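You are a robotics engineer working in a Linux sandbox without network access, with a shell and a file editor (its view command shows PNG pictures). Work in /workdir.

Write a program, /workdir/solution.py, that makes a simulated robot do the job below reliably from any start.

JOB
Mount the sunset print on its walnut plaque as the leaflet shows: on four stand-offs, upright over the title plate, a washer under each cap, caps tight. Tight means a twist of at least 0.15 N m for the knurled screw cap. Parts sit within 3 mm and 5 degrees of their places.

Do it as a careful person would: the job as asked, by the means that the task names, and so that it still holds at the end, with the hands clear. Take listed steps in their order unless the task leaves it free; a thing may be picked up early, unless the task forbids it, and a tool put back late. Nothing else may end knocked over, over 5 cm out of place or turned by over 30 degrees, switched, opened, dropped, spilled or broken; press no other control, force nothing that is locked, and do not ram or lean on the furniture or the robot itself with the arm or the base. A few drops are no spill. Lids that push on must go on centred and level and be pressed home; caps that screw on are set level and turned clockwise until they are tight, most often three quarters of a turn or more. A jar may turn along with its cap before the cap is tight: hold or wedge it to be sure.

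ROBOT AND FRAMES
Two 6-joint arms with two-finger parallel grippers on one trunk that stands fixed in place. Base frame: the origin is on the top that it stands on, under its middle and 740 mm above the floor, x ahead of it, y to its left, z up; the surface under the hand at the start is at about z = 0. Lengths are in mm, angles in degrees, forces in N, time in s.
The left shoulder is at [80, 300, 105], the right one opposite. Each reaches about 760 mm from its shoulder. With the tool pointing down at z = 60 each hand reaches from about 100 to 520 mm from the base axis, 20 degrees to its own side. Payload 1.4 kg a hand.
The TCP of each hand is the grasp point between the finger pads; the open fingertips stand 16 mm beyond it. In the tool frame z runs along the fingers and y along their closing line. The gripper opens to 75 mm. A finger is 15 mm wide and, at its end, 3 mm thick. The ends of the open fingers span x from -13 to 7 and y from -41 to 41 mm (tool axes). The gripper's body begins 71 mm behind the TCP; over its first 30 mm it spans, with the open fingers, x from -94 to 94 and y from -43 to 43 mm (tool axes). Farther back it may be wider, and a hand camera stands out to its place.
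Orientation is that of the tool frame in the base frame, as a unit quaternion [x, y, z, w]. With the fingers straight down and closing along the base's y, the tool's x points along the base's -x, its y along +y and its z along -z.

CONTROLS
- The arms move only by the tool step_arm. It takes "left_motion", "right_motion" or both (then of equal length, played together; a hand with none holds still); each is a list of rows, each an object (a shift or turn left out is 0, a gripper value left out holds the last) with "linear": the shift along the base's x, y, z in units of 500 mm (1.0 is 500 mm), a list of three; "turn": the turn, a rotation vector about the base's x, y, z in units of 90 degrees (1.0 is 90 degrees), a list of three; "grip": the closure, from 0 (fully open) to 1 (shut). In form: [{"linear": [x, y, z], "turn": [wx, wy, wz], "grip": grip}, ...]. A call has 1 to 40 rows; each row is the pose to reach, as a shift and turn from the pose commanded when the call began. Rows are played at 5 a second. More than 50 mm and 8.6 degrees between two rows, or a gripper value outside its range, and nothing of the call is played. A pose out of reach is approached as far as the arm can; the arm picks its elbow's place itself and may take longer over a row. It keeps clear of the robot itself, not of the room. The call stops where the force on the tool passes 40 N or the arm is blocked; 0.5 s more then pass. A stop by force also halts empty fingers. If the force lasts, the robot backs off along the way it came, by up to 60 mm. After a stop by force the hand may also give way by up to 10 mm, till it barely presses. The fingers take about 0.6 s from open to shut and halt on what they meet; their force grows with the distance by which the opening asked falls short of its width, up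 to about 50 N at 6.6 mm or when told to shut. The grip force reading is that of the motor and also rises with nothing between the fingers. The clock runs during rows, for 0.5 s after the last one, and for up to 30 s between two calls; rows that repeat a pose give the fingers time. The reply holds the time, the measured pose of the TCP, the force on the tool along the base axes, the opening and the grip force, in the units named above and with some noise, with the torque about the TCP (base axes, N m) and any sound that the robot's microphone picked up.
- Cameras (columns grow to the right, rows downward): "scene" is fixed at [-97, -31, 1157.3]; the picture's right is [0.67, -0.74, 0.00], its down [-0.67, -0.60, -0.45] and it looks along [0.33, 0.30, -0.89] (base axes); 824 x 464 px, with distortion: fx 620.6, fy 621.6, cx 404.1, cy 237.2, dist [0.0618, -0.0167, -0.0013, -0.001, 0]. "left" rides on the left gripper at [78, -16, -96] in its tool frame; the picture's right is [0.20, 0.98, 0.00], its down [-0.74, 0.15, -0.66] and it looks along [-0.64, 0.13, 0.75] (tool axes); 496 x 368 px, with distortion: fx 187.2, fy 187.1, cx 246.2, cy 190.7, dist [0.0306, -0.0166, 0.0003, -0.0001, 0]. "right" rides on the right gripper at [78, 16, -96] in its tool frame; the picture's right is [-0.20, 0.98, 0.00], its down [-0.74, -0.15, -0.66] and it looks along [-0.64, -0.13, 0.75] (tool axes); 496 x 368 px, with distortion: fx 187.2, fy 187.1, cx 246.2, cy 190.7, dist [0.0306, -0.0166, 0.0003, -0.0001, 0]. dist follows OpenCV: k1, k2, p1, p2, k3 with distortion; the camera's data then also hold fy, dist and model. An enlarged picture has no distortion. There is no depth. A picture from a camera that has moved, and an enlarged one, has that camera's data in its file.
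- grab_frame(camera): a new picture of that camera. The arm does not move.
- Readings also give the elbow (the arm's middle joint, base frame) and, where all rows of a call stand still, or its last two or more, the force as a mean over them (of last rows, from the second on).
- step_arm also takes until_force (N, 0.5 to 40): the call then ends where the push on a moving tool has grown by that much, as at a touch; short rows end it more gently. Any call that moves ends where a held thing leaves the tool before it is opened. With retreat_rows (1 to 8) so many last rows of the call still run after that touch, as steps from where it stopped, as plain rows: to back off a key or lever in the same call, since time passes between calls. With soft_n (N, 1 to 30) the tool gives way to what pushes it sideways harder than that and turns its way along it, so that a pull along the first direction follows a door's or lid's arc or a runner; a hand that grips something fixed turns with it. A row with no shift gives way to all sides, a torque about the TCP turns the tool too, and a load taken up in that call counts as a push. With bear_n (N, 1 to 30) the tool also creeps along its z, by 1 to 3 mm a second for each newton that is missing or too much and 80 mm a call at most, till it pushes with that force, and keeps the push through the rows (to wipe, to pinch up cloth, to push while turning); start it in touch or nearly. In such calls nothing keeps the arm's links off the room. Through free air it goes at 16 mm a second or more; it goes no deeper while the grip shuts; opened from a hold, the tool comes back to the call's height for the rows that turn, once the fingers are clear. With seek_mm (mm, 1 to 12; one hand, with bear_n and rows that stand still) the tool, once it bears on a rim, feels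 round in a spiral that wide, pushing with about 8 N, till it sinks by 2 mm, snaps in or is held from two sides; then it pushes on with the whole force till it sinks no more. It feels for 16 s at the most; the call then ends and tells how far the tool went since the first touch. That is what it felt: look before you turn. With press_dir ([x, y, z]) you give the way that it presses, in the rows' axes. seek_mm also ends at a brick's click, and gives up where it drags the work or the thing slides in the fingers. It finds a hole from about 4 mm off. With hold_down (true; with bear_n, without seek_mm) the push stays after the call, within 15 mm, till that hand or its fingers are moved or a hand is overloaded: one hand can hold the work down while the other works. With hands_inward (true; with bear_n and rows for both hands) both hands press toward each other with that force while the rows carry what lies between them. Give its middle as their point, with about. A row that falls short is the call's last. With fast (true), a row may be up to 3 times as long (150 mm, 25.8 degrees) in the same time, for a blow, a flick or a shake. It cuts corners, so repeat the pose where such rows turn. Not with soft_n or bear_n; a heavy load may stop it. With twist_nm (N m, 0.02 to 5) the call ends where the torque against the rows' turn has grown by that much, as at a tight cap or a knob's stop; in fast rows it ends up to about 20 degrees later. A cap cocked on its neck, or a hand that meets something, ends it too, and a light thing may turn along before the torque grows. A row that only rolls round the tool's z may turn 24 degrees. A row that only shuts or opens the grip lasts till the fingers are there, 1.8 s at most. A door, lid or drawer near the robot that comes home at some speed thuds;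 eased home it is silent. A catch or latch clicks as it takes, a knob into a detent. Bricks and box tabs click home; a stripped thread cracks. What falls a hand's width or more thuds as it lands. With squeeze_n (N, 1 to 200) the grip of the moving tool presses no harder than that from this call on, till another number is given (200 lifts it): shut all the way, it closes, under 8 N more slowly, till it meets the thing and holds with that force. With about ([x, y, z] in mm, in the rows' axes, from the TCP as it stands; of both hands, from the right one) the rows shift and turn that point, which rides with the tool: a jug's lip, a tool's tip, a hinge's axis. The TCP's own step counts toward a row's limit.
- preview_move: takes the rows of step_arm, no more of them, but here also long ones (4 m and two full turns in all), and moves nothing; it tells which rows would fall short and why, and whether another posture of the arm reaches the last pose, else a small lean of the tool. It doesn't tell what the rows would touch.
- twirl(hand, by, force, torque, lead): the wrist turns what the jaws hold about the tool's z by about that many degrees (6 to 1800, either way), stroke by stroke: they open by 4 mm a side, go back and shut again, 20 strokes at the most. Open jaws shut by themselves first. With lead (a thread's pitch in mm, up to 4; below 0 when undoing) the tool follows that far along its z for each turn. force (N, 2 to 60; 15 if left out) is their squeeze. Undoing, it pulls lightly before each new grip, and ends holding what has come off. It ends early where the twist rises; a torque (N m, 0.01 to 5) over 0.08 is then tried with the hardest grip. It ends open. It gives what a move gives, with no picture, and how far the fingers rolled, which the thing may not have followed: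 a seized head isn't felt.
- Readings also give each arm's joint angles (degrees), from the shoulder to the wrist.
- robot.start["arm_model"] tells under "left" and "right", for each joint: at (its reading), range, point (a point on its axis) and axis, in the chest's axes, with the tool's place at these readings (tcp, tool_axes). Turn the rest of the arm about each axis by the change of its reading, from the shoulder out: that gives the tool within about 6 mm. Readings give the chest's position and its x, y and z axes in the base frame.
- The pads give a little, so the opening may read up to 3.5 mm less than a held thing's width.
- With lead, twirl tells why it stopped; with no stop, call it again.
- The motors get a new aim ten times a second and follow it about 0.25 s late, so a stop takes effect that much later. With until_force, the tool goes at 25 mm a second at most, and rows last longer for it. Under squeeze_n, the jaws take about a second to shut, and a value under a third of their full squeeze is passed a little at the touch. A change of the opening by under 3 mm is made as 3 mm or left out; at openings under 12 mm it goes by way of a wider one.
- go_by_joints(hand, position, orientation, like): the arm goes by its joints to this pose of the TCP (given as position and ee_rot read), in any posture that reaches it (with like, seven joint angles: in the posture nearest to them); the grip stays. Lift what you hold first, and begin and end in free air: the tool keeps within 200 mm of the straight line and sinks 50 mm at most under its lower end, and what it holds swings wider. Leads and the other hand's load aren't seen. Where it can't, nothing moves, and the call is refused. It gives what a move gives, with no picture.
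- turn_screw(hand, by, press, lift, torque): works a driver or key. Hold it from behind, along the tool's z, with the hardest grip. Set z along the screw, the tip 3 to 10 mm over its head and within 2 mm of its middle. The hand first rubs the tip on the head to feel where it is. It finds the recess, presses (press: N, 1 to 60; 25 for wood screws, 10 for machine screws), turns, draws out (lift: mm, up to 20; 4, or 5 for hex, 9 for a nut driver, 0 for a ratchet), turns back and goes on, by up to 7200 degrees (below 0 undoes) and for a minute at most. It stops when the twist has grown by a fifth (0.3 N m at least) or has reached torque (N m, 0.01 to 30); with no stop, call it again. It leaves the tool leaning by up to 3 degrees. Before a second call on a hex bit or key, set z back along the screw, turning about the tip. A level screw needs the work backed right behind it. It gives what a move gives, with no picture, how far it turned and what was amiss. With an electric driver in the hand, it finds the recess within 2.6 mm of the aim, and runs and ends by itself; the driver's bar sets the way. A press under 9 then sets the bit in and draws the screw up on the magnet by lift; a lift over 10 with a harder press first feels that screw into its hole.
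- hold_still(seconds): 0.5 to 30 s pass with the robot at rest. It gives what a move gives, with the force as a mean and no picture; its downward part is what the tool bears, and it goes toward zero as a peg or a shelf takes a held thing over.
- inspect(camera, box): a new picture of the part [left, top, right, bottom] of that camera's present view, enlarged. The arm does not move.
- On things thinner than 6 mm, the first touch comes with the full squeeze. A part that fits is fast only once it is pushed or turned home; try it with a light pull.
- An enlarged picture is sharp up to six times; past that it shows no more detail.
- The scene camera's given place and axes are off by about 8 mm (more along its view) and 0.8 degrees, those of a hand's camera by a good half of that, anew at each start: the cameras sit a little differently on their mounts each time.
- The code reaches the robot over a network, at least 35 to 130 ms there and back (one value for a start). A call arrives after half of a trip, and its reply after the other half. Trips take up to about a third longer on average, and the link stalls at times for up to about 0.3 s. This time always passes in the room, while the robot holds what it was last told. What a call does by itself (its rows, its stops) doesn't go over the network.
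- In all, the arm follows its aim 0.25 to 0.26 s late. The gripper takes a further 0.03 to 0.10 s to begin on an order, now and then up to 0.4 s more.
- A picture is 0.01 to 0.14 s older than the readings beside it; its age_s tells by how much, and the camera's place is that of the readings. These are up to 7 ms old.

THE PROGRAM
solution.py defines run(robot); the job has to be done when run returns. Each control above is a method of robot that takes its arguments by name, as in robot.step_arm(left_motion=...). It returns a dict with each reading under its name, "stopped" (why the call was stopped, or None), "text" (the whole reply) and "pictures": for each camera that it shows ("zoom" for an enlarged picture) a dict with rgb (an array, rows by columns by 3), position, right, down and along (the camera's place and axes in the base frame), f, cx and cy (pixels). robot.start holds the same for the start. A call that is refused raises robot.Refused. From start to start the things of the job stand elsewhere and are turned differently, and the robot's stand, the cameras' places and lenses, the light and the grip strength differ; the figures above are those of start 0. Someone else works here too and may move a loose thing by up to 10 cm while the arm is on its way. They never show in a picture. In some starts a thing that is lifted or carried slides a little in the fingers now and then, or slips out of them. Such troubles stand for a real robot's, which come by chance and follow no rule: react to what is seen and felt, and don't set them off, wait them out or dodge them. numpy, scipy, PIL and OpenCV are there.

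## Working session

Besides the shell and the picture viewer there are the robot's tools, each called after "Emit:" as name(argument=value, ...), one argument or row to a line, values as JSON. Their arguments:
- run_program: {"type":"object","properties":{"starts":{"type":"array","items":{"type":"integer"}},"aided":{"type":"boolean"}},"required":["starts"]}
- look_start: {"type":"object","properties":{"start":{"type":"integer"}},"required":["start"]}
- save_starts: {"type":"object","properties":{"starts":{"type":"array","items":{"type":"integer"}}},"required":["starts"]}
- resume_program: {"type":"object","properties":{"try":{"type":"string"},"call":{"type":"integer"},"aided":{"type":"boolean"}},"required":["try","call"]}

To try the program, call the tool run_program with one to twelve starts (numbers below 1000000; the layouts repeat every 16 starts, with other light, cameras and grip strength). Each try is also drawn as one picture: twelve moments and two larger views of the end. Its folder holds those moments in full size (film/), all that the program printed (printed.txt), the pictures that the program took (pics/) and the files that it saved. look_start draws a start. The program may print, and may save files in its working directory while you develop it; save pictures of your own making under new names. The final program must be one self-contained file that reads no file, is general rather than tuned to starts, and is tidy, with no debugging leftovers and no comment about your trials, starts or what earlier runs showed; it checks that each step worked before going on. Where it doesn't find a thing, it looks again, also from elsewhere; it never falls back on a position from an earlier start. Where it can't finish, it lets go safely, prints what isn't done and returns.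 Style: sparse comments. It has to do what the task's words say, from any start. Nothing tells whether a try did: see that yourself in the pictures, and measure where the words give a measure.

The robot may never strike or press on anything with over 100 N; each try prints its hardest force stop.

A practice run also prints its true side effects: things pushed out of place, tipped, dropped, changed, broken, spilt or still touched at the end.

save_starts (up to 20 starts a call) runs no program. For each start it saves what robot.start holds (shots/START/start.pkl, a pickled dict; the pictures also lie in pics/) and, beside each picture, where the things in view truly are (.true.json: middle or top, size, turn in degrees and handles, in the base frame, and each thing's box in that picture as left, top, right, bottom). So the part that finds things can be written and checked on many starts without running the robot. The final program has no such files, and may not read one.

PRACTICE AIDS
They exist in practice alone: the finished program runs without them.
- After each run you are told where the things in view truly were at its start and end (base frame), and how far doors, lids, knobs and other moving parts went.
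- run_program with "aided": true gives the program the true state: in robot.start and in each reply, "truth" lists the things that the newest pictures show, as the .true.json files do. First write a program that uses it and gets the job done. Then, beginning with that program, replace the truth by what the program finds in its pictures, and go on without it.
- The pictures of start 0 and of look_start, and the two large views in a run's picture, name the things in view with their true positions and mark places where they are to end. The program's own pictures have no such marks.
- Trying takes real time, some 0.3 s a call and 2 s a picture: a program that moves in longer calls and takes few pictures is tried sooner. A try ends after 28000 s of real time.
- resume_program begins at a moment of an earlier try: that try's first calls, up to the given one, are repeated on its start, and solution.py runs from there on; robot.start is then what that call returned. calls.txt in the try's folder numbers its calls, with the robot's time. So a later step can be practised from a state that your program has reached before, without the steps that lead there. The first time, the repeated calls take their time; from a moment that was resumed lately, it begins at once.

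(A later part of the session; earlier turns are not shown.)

View /workdir/v/a.png

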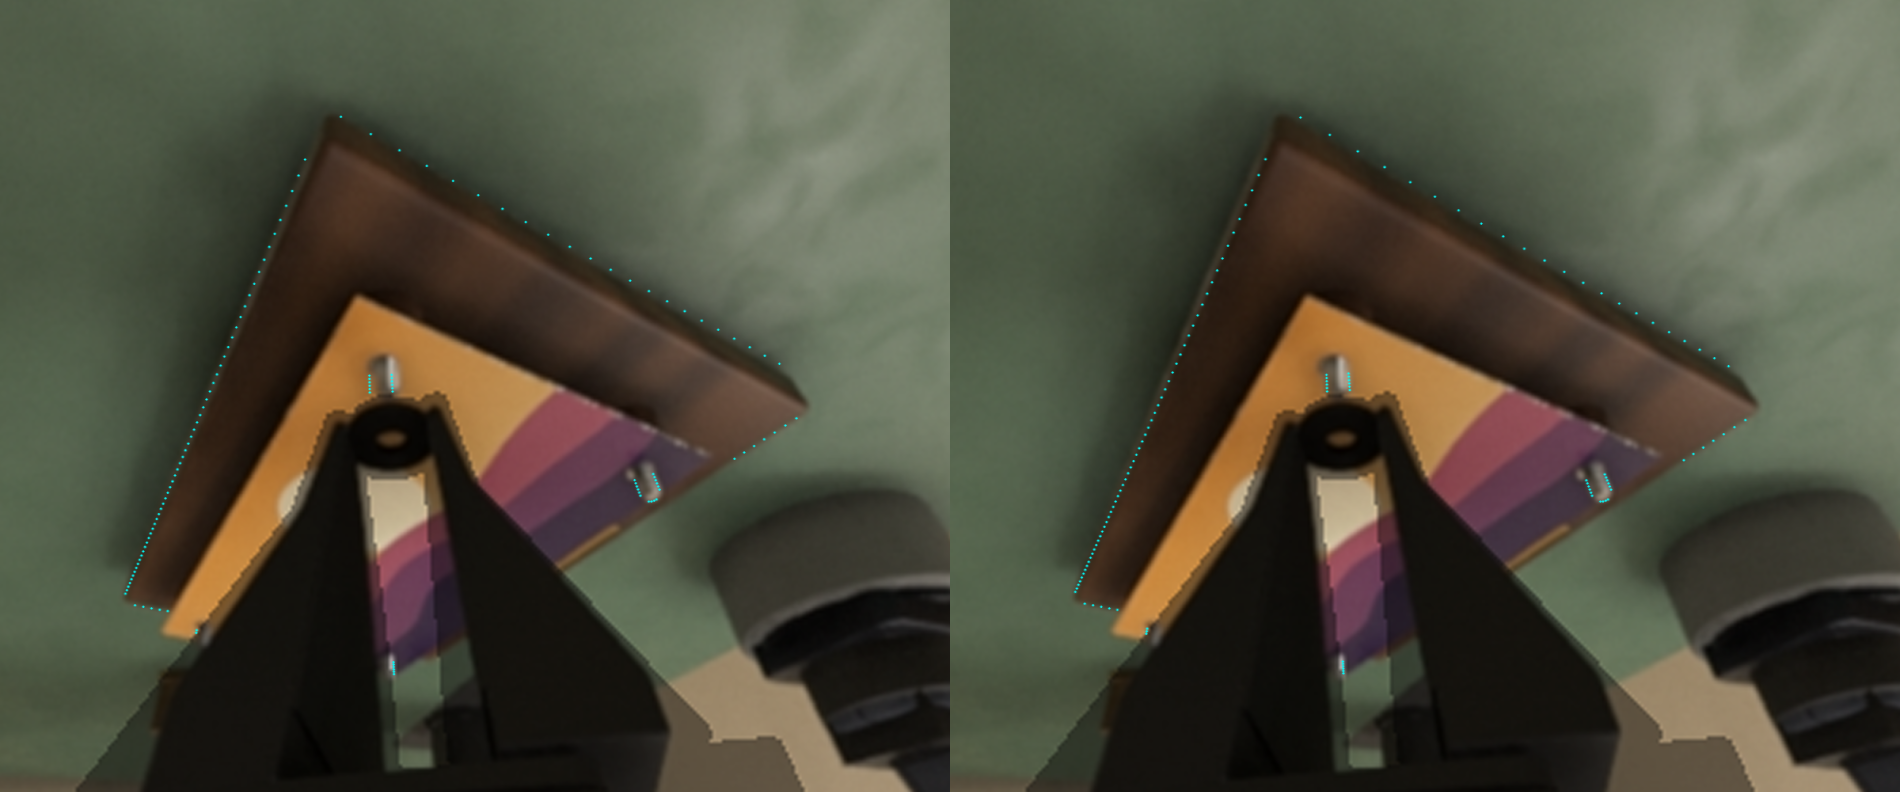

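```bash
cd /workdir && for s in 64 68 69 73 75; do echo "-- $s"; grep -B5 "missed the washer" runs/026_start$s/dbg.txt | cut -c1-120; done; sed -n 255,458p runs/026_start75/dbg.txt | grep -vE "held|miss|twist" | cut -c1-150
```

```text
-- 64
  holes [[0.1, 0.7, -11.4], [0.1, 0.2, -11.3], [0.3, 0.2, -11.2], [0.3, 0.7, -11.3]] [1. 1. 1. 1.]
== Hardware call 191 cpu 29 real 6.8
pick washer left [267.05 229.24  18.5 ] 1.5 of 4
  seen washer 0.94 [-0.77 -1.7   4.56] [0.02 0.02 1.  ]
  shut 0.0 [-0.36 -0.39  0.19 -0.23 -0.01 -0.18] [ 0.4 -0.1  3.9]
SETBACK the fingers missed the washer ['step', 'pick']
-- 68
  dip 6.1 [1.07 0.01 6.76] [ 0.26  1.26 -0.14 -0.58 -0.7  -0.67] [-1.3  1.   0.3]
  check 0.87 59 z 40.2 [-0.3   2.93 -1.28  0.87 -0.04 -0.  ]
pick washer right [ 264.   -367.94   18.5 ] 1.4 of 3
  seen washer 0.94 [-1.97  0.04  4.53] [ 0.03 -0.    1.  ]
  shut 0.0 [-1.39  0.12 -0.28  0.21 -0.08 -0.21] [ 1.7 -1.8  3.7]
SETBACK the fingers missed the washer ['step', 'pick']
-- 69
pick washer left [259.87 182.44  18.5 ] 1.7 of 3
  seen washer 0.85 [-0.95  0.8   1.18] [-0.01  0.01  1.  ]
  seen washer 0.90 [ 0.09  0.04 -0.38] [-0.01  0.    1.  ]
  seen washer 0.94 [-1.64  0.42  3.35] [0.02 0.01 1.  ]
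  shut 5.4 [-3.49  1.26  2.74  0.35  0.6   0.3 ] [0.6 0.4 4.6]
SETBACK the fingers missed the washer ['step', 'pick']
-- 73
pick washer left [258.67  30.14  18.5 ] 2.0 of 1
  seen washer 0.85 [2.07 3.19 7.25] [-0.01  0.02  1.  ]
  seen washer 0.75 [-0.24 -0.14  0.57] [0.   0.17 0.99]
  seen washer 0.79 [-0.55 -0.62 -0.12] [-0.05  0.17  0.98]
  shut 0.0 [-0.07  0.6  -1.44 -0.07  0.01 -0.2 ] [ 0.  -0.2  3.1]
SETBACK the fingers missed the washer ['step', 'pick']
-- 75
  dip 6.5 [0.83 0.48 6.62] [-0.3   0.83  0.36 -0.12 -0.62  0.57] [ 0.1 -1.  -0.1]
  check 0.88 60 z 41.3 [-0.81 -1.33 -0.16  0.08  0.45 -0.  ]
pick washer left [261.1   46.24  18.5 ] 1.9 of 1
  seen washer 0.88 [-3.3   1.06  4.19] [-0.04  0.03  1.  ]
  shut 0.0 [-0.46 -0.68  1.12 -0.16  0.23 -0.11] [0.5 0.3 5. ]
SETBACK the fingers missed the washer ['step', 'pick']
  check 0.96 77 z 48.7 [-0.54  0.43 -0.27 -2.45 -1.43  0.01]
pick cap left [327.19  21.92  14.  ] 1.7 of 2
  seen cap 0.90 [ 1.72  7.69 -0.14] [ 0.01 -0.03  1.  ]
  shut 20.7 [ 0.56 -0.38 -0.34 -0.32  0.02  0.27] [ 0.8 -1.1  4.3]
seat 2 330 -1.7
    plaque (np.float64(0.96), 263) [-0.18 -0.03  0.  ] [ 0.42 -0.06 -1.17 -0.52 -0.31  0.01]
    plaque (np.float64(0.97), 206) [-0.1  -0.14  0.  ] [ 0.48  0.05 -1.21 -0.53 -0.25  0.01]
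    plaque (np.float64(0.96), 175) [-0.22  0.05  0.  ] [ 0.54  0.01 -0.97 -0.53 -0.21  0.01]
  dip 2.5 [0.65 0.43 1.86] [-0.28  1.81  0.45 -0.43 -0.67  0.76] [-0.7  0.2  5. ]
    plaque (np.float64(0.97), 179) [-0.22  0.02  0.  ] [ 0.6  -0.01 -0.79 -0.5  -0.18  0.01]
  dip 2.1 [0.16 0.5  2.69] [-0.27  2.25  0.54 -0.53 -0.76  0.76] [-1.9 -2.6  8.2]
tighten 2 left 0.0 [520] 21
    plaque (np.float64(0.99), 110) [0.08 0.   0.  ] [ 0.    0.07 -0.06 -0.47  0.08  0.12]
  check 0.34 27 z 52.1 [ 0.8   1.42 -0.55 -0.27 -0.19 -0.  ]
    plaque (np.float64(1.0), 65) [ 0.04 -0.05  0.  ] [ 0.08  0.36 -0.94 -0.77  0.04  0.17]
  check 0.23 18 z 48.6 [ 0.81  1.21 -4.05  0.24  0.23 -0.06]
search 1
pick cap left [228.78 497.33  49.3 ] -5.3 of 3
  seen cap 0.64 [-0.2  -0.38 -2.36] [-0.67 -0.34  0.66]
  seen cap 0.62 [-6.26 -3.91 -1.74] [-0.07 -0.05  1.  ]
  seen cap 0.57 [1.86 2.73 1.08] [-0.07 -0.02  1.  ]
SETBACK the cap is not where it was ['step', 'pick', 'examine']
pick cap left [160.76 513.52   6.  ] 0.6 of 2
  seen cap 0.97 [ 1.61  0.87 -0.47] [-0.02  0.01  1.  ]
  seen cap 0.96 [-0.44 -0.96 -0.63] [-0.02  0.02  1.  ]
  shut 20.4 [-0.31 -0.58 -0.37  0.03  0.05  0.32] [-1.1 -0.2  3.7]
seat 2 0 -1.2
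    plaque (np.float64(0.89), 254) [-0.02 -0.11  0.  ] [-0.9  -0.12 -0.73 -0.67 -0.39  0.12]
    plaque (np.float64(0.97), 177) [-0.06 -0.    0.  ] [-0.77 -0.14 -0.91 -0.6  -0.32  0.1 ]
    plaque (np.float64(0.97), 163) [-0.16  0.02  0.  ] [-0.7  -0.16 -0.77 -0.62 -0.3   0.08]
  dip 2.8 [0.46 0.98 2.27] [-0.1   1.44  0.51 -0.36 -0.72 -0.43] [-2.8 -1.4  5.6]
tighten 2 left 0.0 [400] 5
    plaque (np.float64(0.95), 207) [-0.34  0.04  0.  ] [ 0.5  -0.32 -0.66 -0.61 -0.42  0.03]
  check 0.20 16 z 50.3 [-0.05 -0.1  -2.31 -0.13 -0.7   0.01]
    plaque (np.float64(0.93), 99) [-0.04  0.2   0.  ] [ 0.75 -0.48 -0.9  -0.55 -0.45  0.12]
  check 0.26 21 z 49.2 [ 0.22 -0.47 -3.38 -0.25 -0.72 -0.06]
search 2
pick cap left [228.5  496.99  49.3 ] -5.2 of 2
  seen cap 0.91 [-2.82 -8.09  2.23] [-0.25 -0.65  0.72]
  seen cap 0.90 [ 0.15  5.17 -4.67] [-0.19 -0.6   0.78]
  seen cap 0.79 [ 0.11 -3.89  2.75] [-0.29 -0.51  0.81]
  shut 20.4 [-0.41 -0.08 -0.65  0.22 -0.06  0.11] [-1.6 -0.1  0.9]
seat 1 315 -23.8
    plaque (np.float64(0.94), 263) [-0.11  0.05  0.  ] [ 0.48 -0.34  0.05 -0.09 -0.43  0.07]
    plaque (np.float64(0.95), 261) [-0.09  0.01  0.  ] [ 0.58 -0.33 -0.1  -0.04 -0.53  0.08]
    plaque (np.float64(0.96), 271) [0.03 0.13 0.  ] [ 0.52 -0.41 -0.02 -0.02 -0.56  0.07]
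    plaque (np.float64(0.96), 256) [ 0.06 -0.11  0.  ] [ 0.46 -0.32 -0.18 -0.05 -0.56  0.07]
    plaque (np.float64(0.96), 206) [-0.36  0.27  0.  ] [ 0.51 -0.39 -0.19 -0.13 -0.52  0.04]
  dip 3.9 [-0.9   0.46  3.5 ] [-0.11  1.53  0.04 -0.12 -0.74  1.15] [-2.4  1.1  1.2]
tighten 1 left 0.0 [500] 21
    plaque (np.float64(0.98), 221) [-0.06  0.08  0.  ] [ 0.14 -0.23  0.38 -0.41 -0.35 -0.02]
  check 0.90 72 z 52.0 [-0.83  0.18 -0.61 -1.01 -0.4  -0.05]
    plaque (np.float64(0.92), 130) [-0.19  0.31  0.  ] [ 0.24 -0.54  0.54 -0.47 -0.42 -0.01]
  check 0.93 74 z 52.5 [-0.81  0.1  -0.14 -0.13 -1.27  0.03]
  stroke False False w 21.0 turned 199 of 0 [-0.35 -1.58  1.02 -0.66 -0.28  1.38] [2.2 1.5 1.2] [ 0.05 -0.15  0.08] [ 0.34  0.45 -1.44]
  stroke False False w 20.4 turned 200 of 199 [-0.5  -0.92  0.7  -0.51 -0.3   0.76] [3.6 2.6 2.1] [-0.07  0.11  0.07] [0.24 0.56 1.31]
  stroke False False w 20.7 turned 199 of 399 [-0.5  -1.56  0.82 -0.57 -0.33  1.22] [1.8 3.5 0.3] [-0.01 -0.11  0.07] [-0.49  0.52 -1.56]
  stroke False False w 21.0 turned 199 of 599 [-0.48 -1.12  0.62 -0.4  -0.59  1.45] [2.  2.6 1. ] [-0.02 -0.01  0.08] [-0.72  1.02  0.01]
    plaque (np.float64(0.93), 134) [ 0.01 -0.02  0.  ] [-0.01  0.04  0.57 -0.35 -0.38  0.01]
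  check 0.97 78 z 50.3 [-0.73 -0.02 -0.11  0.02 -1.42 -0.12]
  stroke False False w 20.4 turned 199 of 798 [-0.39 -1.24  0.82 -0.62 -0.33  1.42] [2.6 3.  2. ] [ 0.   -0.02  0.11] [-0.12 -0.18 -0.54]
  stroke True False w 20.7 turned 199 of 998 [-0.37 -1.25  0.77 -0.52 -0.18  1.61] [0.7 2.9 0.6] [ 0.01 -0.17  0.07] [-0.03  0.09 -0.17]
  stroke True False w 20.7 turned 200 of 1197 [-0.56 -1.24  1.01 -0.89 -0.51  1.16] [2.8 1.9 2.8] [-0.16  0.13  0.06] [-0.9   1.16  0.98]
  ! 664 step_arm stopped in row 10 (left hand): the torque grew by the amount asked; the commanded pose is now the measured one []
  stroke True True w 20.4 turned 51 of 1397 [0. 0. 0. 0. 0. 0.] [0.4 0.5 1. ] [ 0.05  0.05 -0.2 ] [-1.11 -1.13 -0.05]
    plaque (np.float64(0.94), 134) [-0.07 -0.05  0.  ] [ 0.22  0.14  0.48 -0.3  -0.39  0.01]
  check 0.90 72 z 48.7 [-0.71 -0.14 -0.34 -0.21 -1.25 -0.02]
pick cap left [408.19 192.5    6.  ] 2.9 of 1
  seen cap 0.80 [-2.22  2.9   4.13] [-0.98 -0.16  0.08]
  seen cap 0.83 [0.96 0.33 0.48] [ 0.36 -0.04  0.93]
  seen cap 0.75 [ 0.32 -0.26 -0.3 ] [0.35 0.02 0.94]
  shut 20.4 [-0.02  0.26 -0.04  0.18 -0.32  0.15] [0.  0.2 5.3]
seat 2 345 9.0
    plaque (np.float64(0.95), 291) [-0.14  0.02  0.  ] [ 0.55 -0.38 -0.12 -0.11 -0.11 -0.16]
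    plaque (np.float64(0.95), 249) [-0.07  0.05  0.  ] [ 0.55 -0.53 -0.33 -0.15 -0.1  -0.19]
    plaque (np.float64(0.96), 236) [-0.3   0.19  0.  ] [ 0.67 -0.68 -0.06 -0.2  -0.09 -0.21]
  dip 1.6 [-0.47  0.72  1.53] [ 0.07  1.73  0.51 -0.5  -0.86  0.76] [-0.6 -1.9  5.9]
    plaque (np.float64(0.95), 237) [-0.06 -0.02  0.  ] [ 0.68 -0.62  0.24 -0.23 -0.1  -0.19]
  dip 2.0 [-0.88  0.92  1.84] [ 0.14  2.16  0.65 -0.6  -0.89  0.76] [-2.2 -3.4  7.6]
    plaque (np.float64(0.94), 248) [0.29 0.01 0.  ] [ 0.19 -0.46 -0.25 -0.29 -0.06 -0.11]
    plaque (np.float64(0.95), 240) [-0.23 -0.06  0.  ] [ 0.28 -0.42 -0.01 -0.27 -0.1  -0.11]
  dip 2.3 [0.15 0.17 1.53] [ 0.24  1.81  0.33 -0.35 -0.8  -0.7 ] [-2.7 -1.7  6. ]
    plaque (np.float64(0.95), 239) [-0.2  -0.01  0.  ] [ 0.33 -0.41  0.23 -0.28 -0.12 -0.11]
  dip 1.8 [0.15 0.14 1.47] [ 0.25  2.37  0.44 -0.44 -0.89 -0.5 ] [-1.9 -3.4  8.4]
    plaque (np.float64(0.93), 243) [ 0.23 -0.05  0.  ] [ 0.04 -0.33 -0.28 -0.31 -0.07 -0.13]
    plaque (np.float64(0.96), 255) [-0.12  0.08  0.  ] [ 0.12 -0.39 -0.31 -0.32 -0.06 -0.13]
    plaque (np.float64(0.95), 238) [-0.13  0.04  0.  ] [ 0.16 -0.4  -0.03 -0.3  -0.07 -0.12]
  dip 2.3 [-1.29  0.23  1.67] [-0.22  1.95  0.43 -0.24 -0.84  0.74] [-1.6 -2.3  5.7]
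    plaque (np.float64(0.96), 240) [-0.07 -0.12  0.  ] [ 0.2  -0.33  0.19 -0.28 -0.08 -0.11]
  dip 1.9 [-1.36  0.29  1.65] [-0.17  2.38  0.74 -0.53 -0.87  0.74] [-2.8 -2.2  8.5]
    plaque (np.float64(0.97), 243) [ 0.34 -0.09  0.  ] [-0.05 -0.14 -0.42 -0.3  -0.06 -0.06]
    plaque (np.float64(0.98), 237) [-0.18  0.14  0.  ] [ 0.   -0.28 -0.29 -0.3  -0.06 -0.09]
  dip 4.0 [-0.79 -0.06  3.63] [-0.19  1.21  0.53 -0.34 -0.63  0.91] [-0.2 -1.4  2.8]
tighten 2 left 0.0 [390] 4
    plaque (np.float64(1.0), 147) [0.24 0.08 0.  ] [-0.39 -0.2   0.54 -0.37 -0.18  0.02]
  check 0.95 76 z 52.0 [ 0.57  0.41 -0.62 -2.59  1.59  0.06]
    plaque None [0. 0. 0.] [-0.37 -0.19  0.52 -0.35 -0.17  0.02]
search 3
SETBACK the plaque is not where it was ['step', 'check', 'level', 'sight']
tighten 2 left 12.0 [410] 7
    plaque (np.float64(0.93), 153) [0.11 0.11 0.  ] [ 0.08 -0.31 -0.59 -0.28 -0.28  0.14]
  check 0.99 80 z 52.7 [ 0.54  0.32  0.07 -2.19  1.12  0.09]
    plaque (np.float64(0.99), 72) [0.12 0.11 0.  ] [-0.09 -0.43 -0.39 -0.28 -0.31  0.14]
  check 0.94 76 z 52.9 [-0.03  0.17  0.35 -1.79  0.52  0.11]
  stroke False False w 21.0 turned 60 of 0 [-0.46  0.66 -1.06  0.46 -0.48  0.98] [-2.4 -2.3 -2. ] [0.06 0.03 0.07] [-0.53  0.57  0.73]
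  stroke False False w 20.7 turned 60 of 60 [-0.44  0.77 -0.84  0.38 -0.37  1.02] [-1.3 -1.8 -0.1] [-0.01  0.03  0.09] [0.37 0.55 1.84]
  stroke False False w 21.0 turned 59 of 120 [-0.43  0.66 -1.01  0.6  -0.6   1.41] [-2.3 -1.6  0.1] [-0.02  0.    0.12] [-0.23  0.76  0.67]
  stroke False False w 20.7 turned 60 of 179 [-0.33  0.91 -0.8   0.56 -0.1   1.36] [-1.7 -1.8  0.2] [-0.04  0.03  0.1 ] [2.34 0.28 2.57]
    plaque (np.float64(1.0), 73) [0.16 0.32 0.  ] [-0.13 -0.9   0.04 -0.22 -0.28  0.16]
  check 0.98 79 z 52.6 [-0.23  0.05  0.6  -1.68  0.72  0.11]
  stroke False False w 20.7 turned 60 of 239 [-0.28  1.06 -1.03  0.54  0.02  1.26] [-1.2 -3.2 -0.1] [-0.05  0.01  0.06] [ 2.23 -0.36  2.08]
  stroke False False w 20.7 turned 60 of 299 [-0.47  0.79 -1.01  0.45 -0.45  1.03] [-0.4 -1.7 -2.4] [0.04 0.03 0.04] [-0.33  0.43  1.15]
  stroke False False w 20.7 turned 60 of 359 [-0.42  0.97 -1.19  0.67 -0.5   1.21] [-1.7 -2.  -1.5] [0.   0.05 0.06] [-0.12  0.46  1.12]
  stroke False False w 20.7 turned 60 of 419 [-0.41  0.77 -1.18  0.77 -0.3   1.02] [-2.  -1.8 -0.5] [-0.01 -0.04  0.08] [0.67 0.38 0.34]
    plaque (np.float64(0.96), 69) [0.18 0.3  0.  ] [-0.2  -0.77  0.16 -0.18 -0.21  0.16]
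  check 0.94 76 z 52.0 [-0.41 -0.17  0.72 -1.63  0.68  0.06]
  stroke False False w 20.7 turned 60 of 479 [-0.32  0.72 -1.16  0.6  -0.14  0.9 ] [-0.6 -3.3 -1.5] [0.15 0.02 0.1 ] [ 1.24 -0.21  0.08]
  stroke False False w 20.4 turned 60 of 539 [-0.4   0.78 -1.05  0.56 -0.27  1.11] [-1.9 -2.9  0.2] [0.14 0.03 0.08] [0.67 0.04 0.93]
  stroke False False w 20.7 turned 60 of 599 [-0.39  0.68 -1.05  0.24 -0.89  1.01] [-1.3 -3.5  0.3] [0.23 0.01 0.06] [-2.04 -0.01  0.56]
  stroke False False w 20.4 turned 60 of 659 [-0.36  0.76 -0.85  0.36 -0.17  1.1 ] [-1.3 -2.2  1.2] [-0.04 -0.03  0.08] [ 1.12 -0.26  1.76]
    plaque (np.float64(0.91), 85) [-0.22  0.02  0.  ] [ 1.15  0.2  -0.67 -0.11 -0.13  0.29]
  check 0.93 75 z 51.1 [ 1.08  0.14  0.41 -1.93  0.83 -0.03]
  stroke False False w 20.4 turned 60 of 719 [-0.52  0.54 -0.98  0.47 -0.38  1.11] [-3.2 -3.1 -0.5] [ 0.08 -0.03  0.08] [-1.12  0.22  0.78]
  stroke False False w 20.4 turned 60 of 779 [-0.27  1.06 -0.92  0.54 -0.1   1.18] [-2.1 -1.9  0.5] [ 0.05 -0.03  0.07] [ 2.21 -0.28  2.65]
  stroke False False w 20.4 turned 60 of 839 [-0.35  0.73 -0.73  0.36  0.    1.17] [-2.9 -1.4  1.3] [-0.09 -0.06  0.1 ] [ 2.07 -0.27  2.18]
  stroke False False w 20.4 turned 60 of 898 [-0.48  0.62 -1.05  0.45 -0.42  0.97] [-2.3 -2.5  0.4] [ 0.04 -0.08  0.07] [-0.44  0.16  0.33]
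    plaque (np.float64(0.96), 70) [0.13 0.32 0.  ] [-0.14 -0.89  0.49 -0.13 -0.15  0.11]
  check 0.95 77 z 50.9 [-0.55 -0.32  0.83 -1.57  0.66  0.09]
  stroke False False w 20.4 turned 60 of 958 [-0.29  0.51 -1.02  0.34 -0.33  1.17] [-1.4 -1.3 -2.5] [0.12 0.01 0.07] [ 0.32 -0.6  -0.45]
  stroke False False w 20.4 turned 60 of 1018 [-0.33  0.64 -1.01  0.42 -0.38  1.2 ] [-1.  -2.9  0.1] [0.07 0.02 0.09] [ 0.26 -0.46  0.56]
  stroke True False w 20.1 turned 60 of 1078 [-0.36  0.89 -1.    0.37 -0.32  1.1 ] [-2.7 -2.8 -2.1] [ 0.05 -0.03  0.12] [ 0.24 -0.46  1.59]
  stroke True False w 20.1 turned 60 of 1138 [-0.45  0.81 -1.06  0.49 -0.21  1.19] [-1.2 -1.6 -1.2] [ 0.01 -0.01  0.06] [ 0.42 -0.38  0.99]
    plaque (np.float64(0.91), 85) [-0.27  0.08  0.  ] [ 1.16 -0.1  -0.1  -0.03  0.    0.2 ]
  check 0.94 76 z 49.9 [ 0.97 -0.08  0.5  -1.77  0.81  0.03]
  stroke True False w 20.1 turned 60 of 1198 [-0.41  0.72 -1.15  0.66 -0.15  1.07] [-1.8 -2.6 -0.1] [ 0.1  -0.02  0.09] [ 0.07 -0.2   0.36]
  stroke True False w 20.1 turned 60 of 1258 [-0.54  0.98 -1.26  0.67 -0.2   1.09] [-2.7 -2.9  0.4] [ 0.06 -0.01  0.02] [ 0.03 -0.12  0.82]
  stroke True False w 20.1 turned 60 of 1318 [-0.36  0.79 -1.19  0.65 -0.3   1.17] [-1.8 -3.  -0.7] [ 0.19 -0.08  0.07] [ 0.53 -0.35  0.37]
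  stroke True False w 20.1 turned 59 of 1377 [-0.4   0.6  -1.04  0.48 -0.43  1.47] [-3.1 -2.6 -2.1] [ 0.15 -0.16  0.17] [-0.19 -0.28  0.23]
    plaque (np.float64(0.91), 85) [-0.23  0.1   0.  ] [ 0.99 -0.21 -0.21 -0.06 -0.02  0.16]
  check 0.95 77 z 49.3 [ 0.97 -0.1   0.26 -1.74  0.85 -0.04]
  ! 927 step_arm stopped in row 4 (left hand): the torque grew by the amount asked; the commanded pose is now the measured one []
  stroke True True w 20.4 turned 13 of 1437 [0. 0. 0. 0. 0. 0.] [-0.6 -0.1  0.5] [ 0.02 -0.02 -0.18] [ 0.58 -0.68  0.54]
    plaque (np.float64(0.91), 86) [-0.05 -0.01  0.  ] [ 0.93 -0.07 -0.51 -0.09  0.02  0.18]
  check 0.98 79 z 49.1 [ 1.11  0.01  0.14 -1.89  0.93 -0.05]
END 939 58.9 min cpu 100
```

```bash
cd /workdir && wc -l src/*.py && cat src/room.py
```

```text
   301 src/arm.py
    58 src/belief.py
    89 src/cam.py
   104 src/caps.py
   134 src/edge.py
   149 src/find.py
   326 src/hands.py
    74 src/job.py
   124 src/kin.py
   139 src/parts.py
   170 src/room.py
   308 src/scene.py
   527 src/sheet.py
   169 src/things.py
  2672 total


FIST = vec((-5., 0., -5., 35.), (-40., 0., -70., 72.), (-44., 0., -150., 45.), (70., 0., -108., 40.))


@functools.cache
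def hand_points(sign, width):
    """Balls (x, y, z, radius) that stand for the camera, the wrist and the hand, in the tool frame."""
    side = 16. * sign
    out = [(76, side, -114, 18), (80, side, -100, 16), (-44, 0, -125, 35), (-44, 0, -166, 36)]
    out += [(x, side * (x + 20) / 100, -122, 9) for x in (5, 25, 45)]
    out += [(x, y, z, 14) for x in (-79, -56, -33, -10) for y in (-31, 0, 31) for z in (-80, -92)]
    for z, far, thick in ((16, -5, 2.5), (8, -14.5, 3), (0, -20, 4.2), (-15, -30, 6.5), (-30, -40, 12), (-45, -50, 18),
                          (-62, -62, 26)):
        out += [(x, s * (width / 2 + y), z, 0) for x in np.linspace(far, 7 - .06 * z, 3 if z > -20 else 5)
                for y in (0, thick) for s in (-1, 1)]
    return vec(*out)


@functools.cache
def hand_faces(width):
    return [ConvexHull(hull).equations for hull in hand_hulls(width)]


def arm_points(arm, path, width, hold=None):
    """For each of these joint angles: balls on the hand and forearm, how far the hand is from its own arm, the tool's pose."""
    hand, errors = hand_points(arm.chain.sign, round(width)), arm.belief.x[arm.at]
    if hold:
        hand = np.r_[hand, np.pad(hold.points(), ((0, 0), (0, 1)))]
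    F = np.array([arm.chain.frames(q + errors[3:9]) for q in path])
    F[..., :3, 3] += errors[:3]
    P = hand[:, :3] @ F[:, 6, :3, :3].transpose(0, 2, 1) + F[:, 6, None, :3, 3]
    base, shoulder, elbow, wrist = np.moveaxis(F[:, :4, None, :3, 3], 1, 0)

    def off(P, a, b):
        s = np.clip(((P - a) * (b - a)).sum(-1) / ((b - a) ** 2).sum(-1), 0, 1)
        return np.linalg.norm(P - a - s[..., None] * (b - a), axis=-1)

    own = np.minimum(off(P, shoulder, elbow) - 47, off(P, base - 105 * UP, base - 30 * UP) - 45) - hand[:, 3]
    own = np.minimum(own.min(1), off(P[:, :2], wrist, elbow + 60 * F[:, 2, None, :3, 2]).min(1) - 52)
    P = np.concatenate([P, wrist + (elbow - wrist) * np.linspace(0, .75, 4)[:, None]], 1)
    return np.dstack([P, np.broadcast_to(np.r_[hand[:, 3], 44, 38, 38, 38], P.shape[:2])]), own, F[:, 6]


def arm_balls(arm, q, hold=None):
    """A few balls round the forearm, the hand and what it holds."""
    balls = np.r_[FIST, np.pad(hold.points(), ((0, 0), (0, 1)), constant_values=10.)] if hold else FIST
    return np.r_[arm_points(arm, [q], arm.width)[0][0, -4:], np.c_[app(arm.tool(q), balls[:, :3]), balls[:, 3]]]


def arm_hulls(arm, q, width):
    """Convex sets of points round the links, the hand and the camera."""
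    errors, tool = arm.belief.x[arm.at], arm.tool(q)
    joints = [F[:3, 3] + errors[:3] for F in arm.chain.frames(q + errors[3:9])]
    wrist, lens = app(tool, (-44., 0., -120.)), (tool @ arm.lens())[:3, 3]
    links = [(joints[0] - 80 * UP, joints[1], 48), (*joints[1:3], 48), (*joints[2:4], 46), (joints[3], joints[4], 42),
             (joints[4], wrist, 36), (wrist, lens, 12), (lens, lens, 24)]
    ball = unit(vec(*(d for d in itertools.product((-1, 0, 1), repeat=3) if any(d))))
    return [app(tool, hull) for hull in hand_hulls(width)] + [np.r_[a + r * ball, b + r * ball] for a, b, r in links]


class Room:
    """What the arms must keep clear of."""
    TRUNK, CLUTTER = (0., 0., 48., 900.), 32.

    def __init__(self):
        self.grid, self.explained = Map(8), False
        self.blocks, self.posts, self.balls = [], [], []

    def chart(self, views):
        """Where the top is bare, where things stand on it, and where it ends at the wall and the leaflets."""
        grid, bare = self.grid, 0
        for view in views:
            view.source.place(view)
            c, weight = grid.seen(view, 0.)
            bare = bare + np.array([weight * is_table(c), weight])
        x, y = grid.xy[..., 0], grid.xy[..., 1]
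        bare = ndimage.binary_opening((bare[0] > .3 * bare[1]) & (bare[1] > .002), np.ones((2, 2)))
        self.wall = y[0][bare[(x[:, 0] > 80) & (x[:, 0] < 640)].sum(0) > 6].max()
        for T, size, _ in self.blocks:
            self.explained |= within(app(inv(T), np.dstack([grid.xy, 0 * x])), size, 30)
        for px, py, r, top in self.posts:
            self.explained |= np.hypot(x - px, y - py) < r + 18 + top / 3 * (top < 100)
        bare |= self.explained
        tall = ndimage.binary_opening(~bare, np.ones((9, 9)), border_value=1) & (x > 400) & (y < self.wall - 30)
        self.fronts = ndimage.minimum_filter1d(np.where(tall, x, 720.).min(0), 5)
        self.open = ndimage.distance_transform_edt(bare | ~ndimage.binary_opening(~bare, np.ones((2, 2)))) * grid.step - 8

    def front(self, y):
        return np.interp(y, self.grid.xy[0, :, 1], self.fronts)

    def distance(self, P):
        """How far each ball is from the nearest thing; tall things count as 12 mm nearer."""
        x, y, z, r = np.moveaxis(P, -1, 0)
        d = np.minimum(self.wall - y, (self.front(y) + z / 2 - x) * .89) - 12
        d = np.minimum(d, np.maximum(self.grid.read(self.open, P), z - self.CLUTTER))
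        for T, size, low in self.blocks:
            out = np.abs(app(inv(T), P[..., :3])[..., :2]) - size[:2]
            out = np.concatenate([out, np.maximum(z - size[2], low - z)[..., None]], -1)
            d = np.minimum(d, np.linalg.norm(np.maximum(out, 0), axis=-1) + np.minimum(out.max(-1), 0))
        for px, py, radius, top in [self.TRUNK, *self.posts]:
            side, over = np.hypot(x - px, y - py) - radius - 12 * (top > 100), z - top
            d = np.minimum(d, np.hypot(np.maximum(side, 0), np.maximum(over, 0)) + np.minimum(np.maximum(side, over), 0))
        for *centre, radius in self.balls:
            d = np.minimum(d, np.linalg.norm(P[..., :3] - centre, axis=-1) - radius - 12)
        return d - r

    def clearance(self, arm, path, width, hold=None):
        """The least distance kept at each of these joint angles. Only the fingers may come down to the table."""
        P, own, tools = arm_points(arm, path, width, hold)
        d = np.minimum(self.distance(P), np.where(P[..., 3] > 0, P[..., 2] - P[..., 3], 8 * P[..., 2] + 8))
        d = np.minimum(d.min(1), own)
        pins = vec(*((x, y, top - low) for x, y, r, top in self.posts if r < 5 for low in (2, 9, 16)))
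        if len(pins):
            pins = (pins - tools[:, None, :3, 3]) @ tools[:, :3, :3]
            for faces in hand_faces(round(width)) + ([ConvexHull(hold.points()).equations] if hold else []):
                d = np.minimum(d, (pins @ faces[:, :3].T + faces[:, 3]).max(2).min(1) - 3)
        return d

    def passes(self, arm, path, width, margin):
        """Whether a path in the joints keeps the margin, or near its ends what they keep."""
        dense = np.concatenate([np.linspace(a, b, int(np.abs(a - b).max() / 2) + 2) for a, b in zip(path, path[1:])])
        d = self.clearance(arm, dense, width, arm.hold)
        tips = np.array([arm.chain.fk(q)[:3, 3] for q in dense])
        need = [min(d[i], margin) - 1 + .15 * np.linalg.norm(tips - tips[i], axis=1) for i in (0, -1)]
        return d[-1] > 0 and (d >= np.minimum(np.minimum(*need), margin)).all()

    def route(self, arm, start, goal, width, margin=12.):
        """A clear path in the joints, or None."""
        def raised(q, by):
            return [q for q in [leaning(arm, shifted(arm.tool(q), by * UP))] if q is not None]

        def tucked(q):
            return [vec(q[0], 8., 84., 78., .5 * q[4], q[5])]

        choices = [([], []), (raised(start, 45), []), ([], raised(goal, 45)), (raised(start, 45), raised(goal, 45)),
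                   (raised(start, 90), raised(goal, 90))]
        choices += [(a + tucked(start), tucked(goal) + b) for a, b in choices[3:]]
        for a, b in choices:
            if self.passes(arm, [start, *a, *b, goal], width, margin):
                return [*a, *b, goal]
        path = self.explore(arm, start, goal, width, margin)
        for i in range(len(path) - 2, 0, -1):
            if self.passes(arm, [path[i - 1], path[i + 1]], width, margin):
                del path[i]
        return path[1:] or None

    def explore(self, arm, start, goal, width, margin):
        """Grows random paths from both ends till two of them meet."""
        rng, trees = np.random.default_rng(0), ([[start]], [[goal]])
        for n in range(1200 if self.clearance(arm, [goal], width, arm.hold)[0] > 0 else 0):
            via = start + (goal - start) * rng.random(6) + rng.normal(0, 1, 6) * (20, 18, 25, 25, 30, 30) - (0, 10, 15, 0, 0, 0)
            own, other = (min(trees[(n + k) % 2], key=lambda path: np.linalg.norm(path[-1] - via)) for k in (0, 1))
            via = own[-1] + (via - own[-1]) * min(1., 45 / np.linalg.norm(via - own[-1]))
            if arm.chain.room(via) > 2 and self.clearance(arm, [via], width, arm.hold)[0] > margin + 3:
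                if self.passes(arm, [own[-1], via], width, margin):
                    trees[n % 2].append(own + [via])
                    if self.passes(arm, [via, other[-1]], width, margin):
                        return (own + [via] + other[::-1])[::-1 if n % 2 else 1]
        return []


def leaning(arm, T, room=2.5):
    """Joint angles for this pose, the fingers swung outward as far as that takes."""
    across = np.cross(unit((T[:3, 3] - arm.chain.base) * [1, 1, 0]), UP)
    for lean in range(0, 49, 4):
        q = arm.solve(pose(rotv(lean * across) @ T[:3, :3], T[:3, 3]))
        if arm.chain.room(q) > room:
            return q
    return None
```

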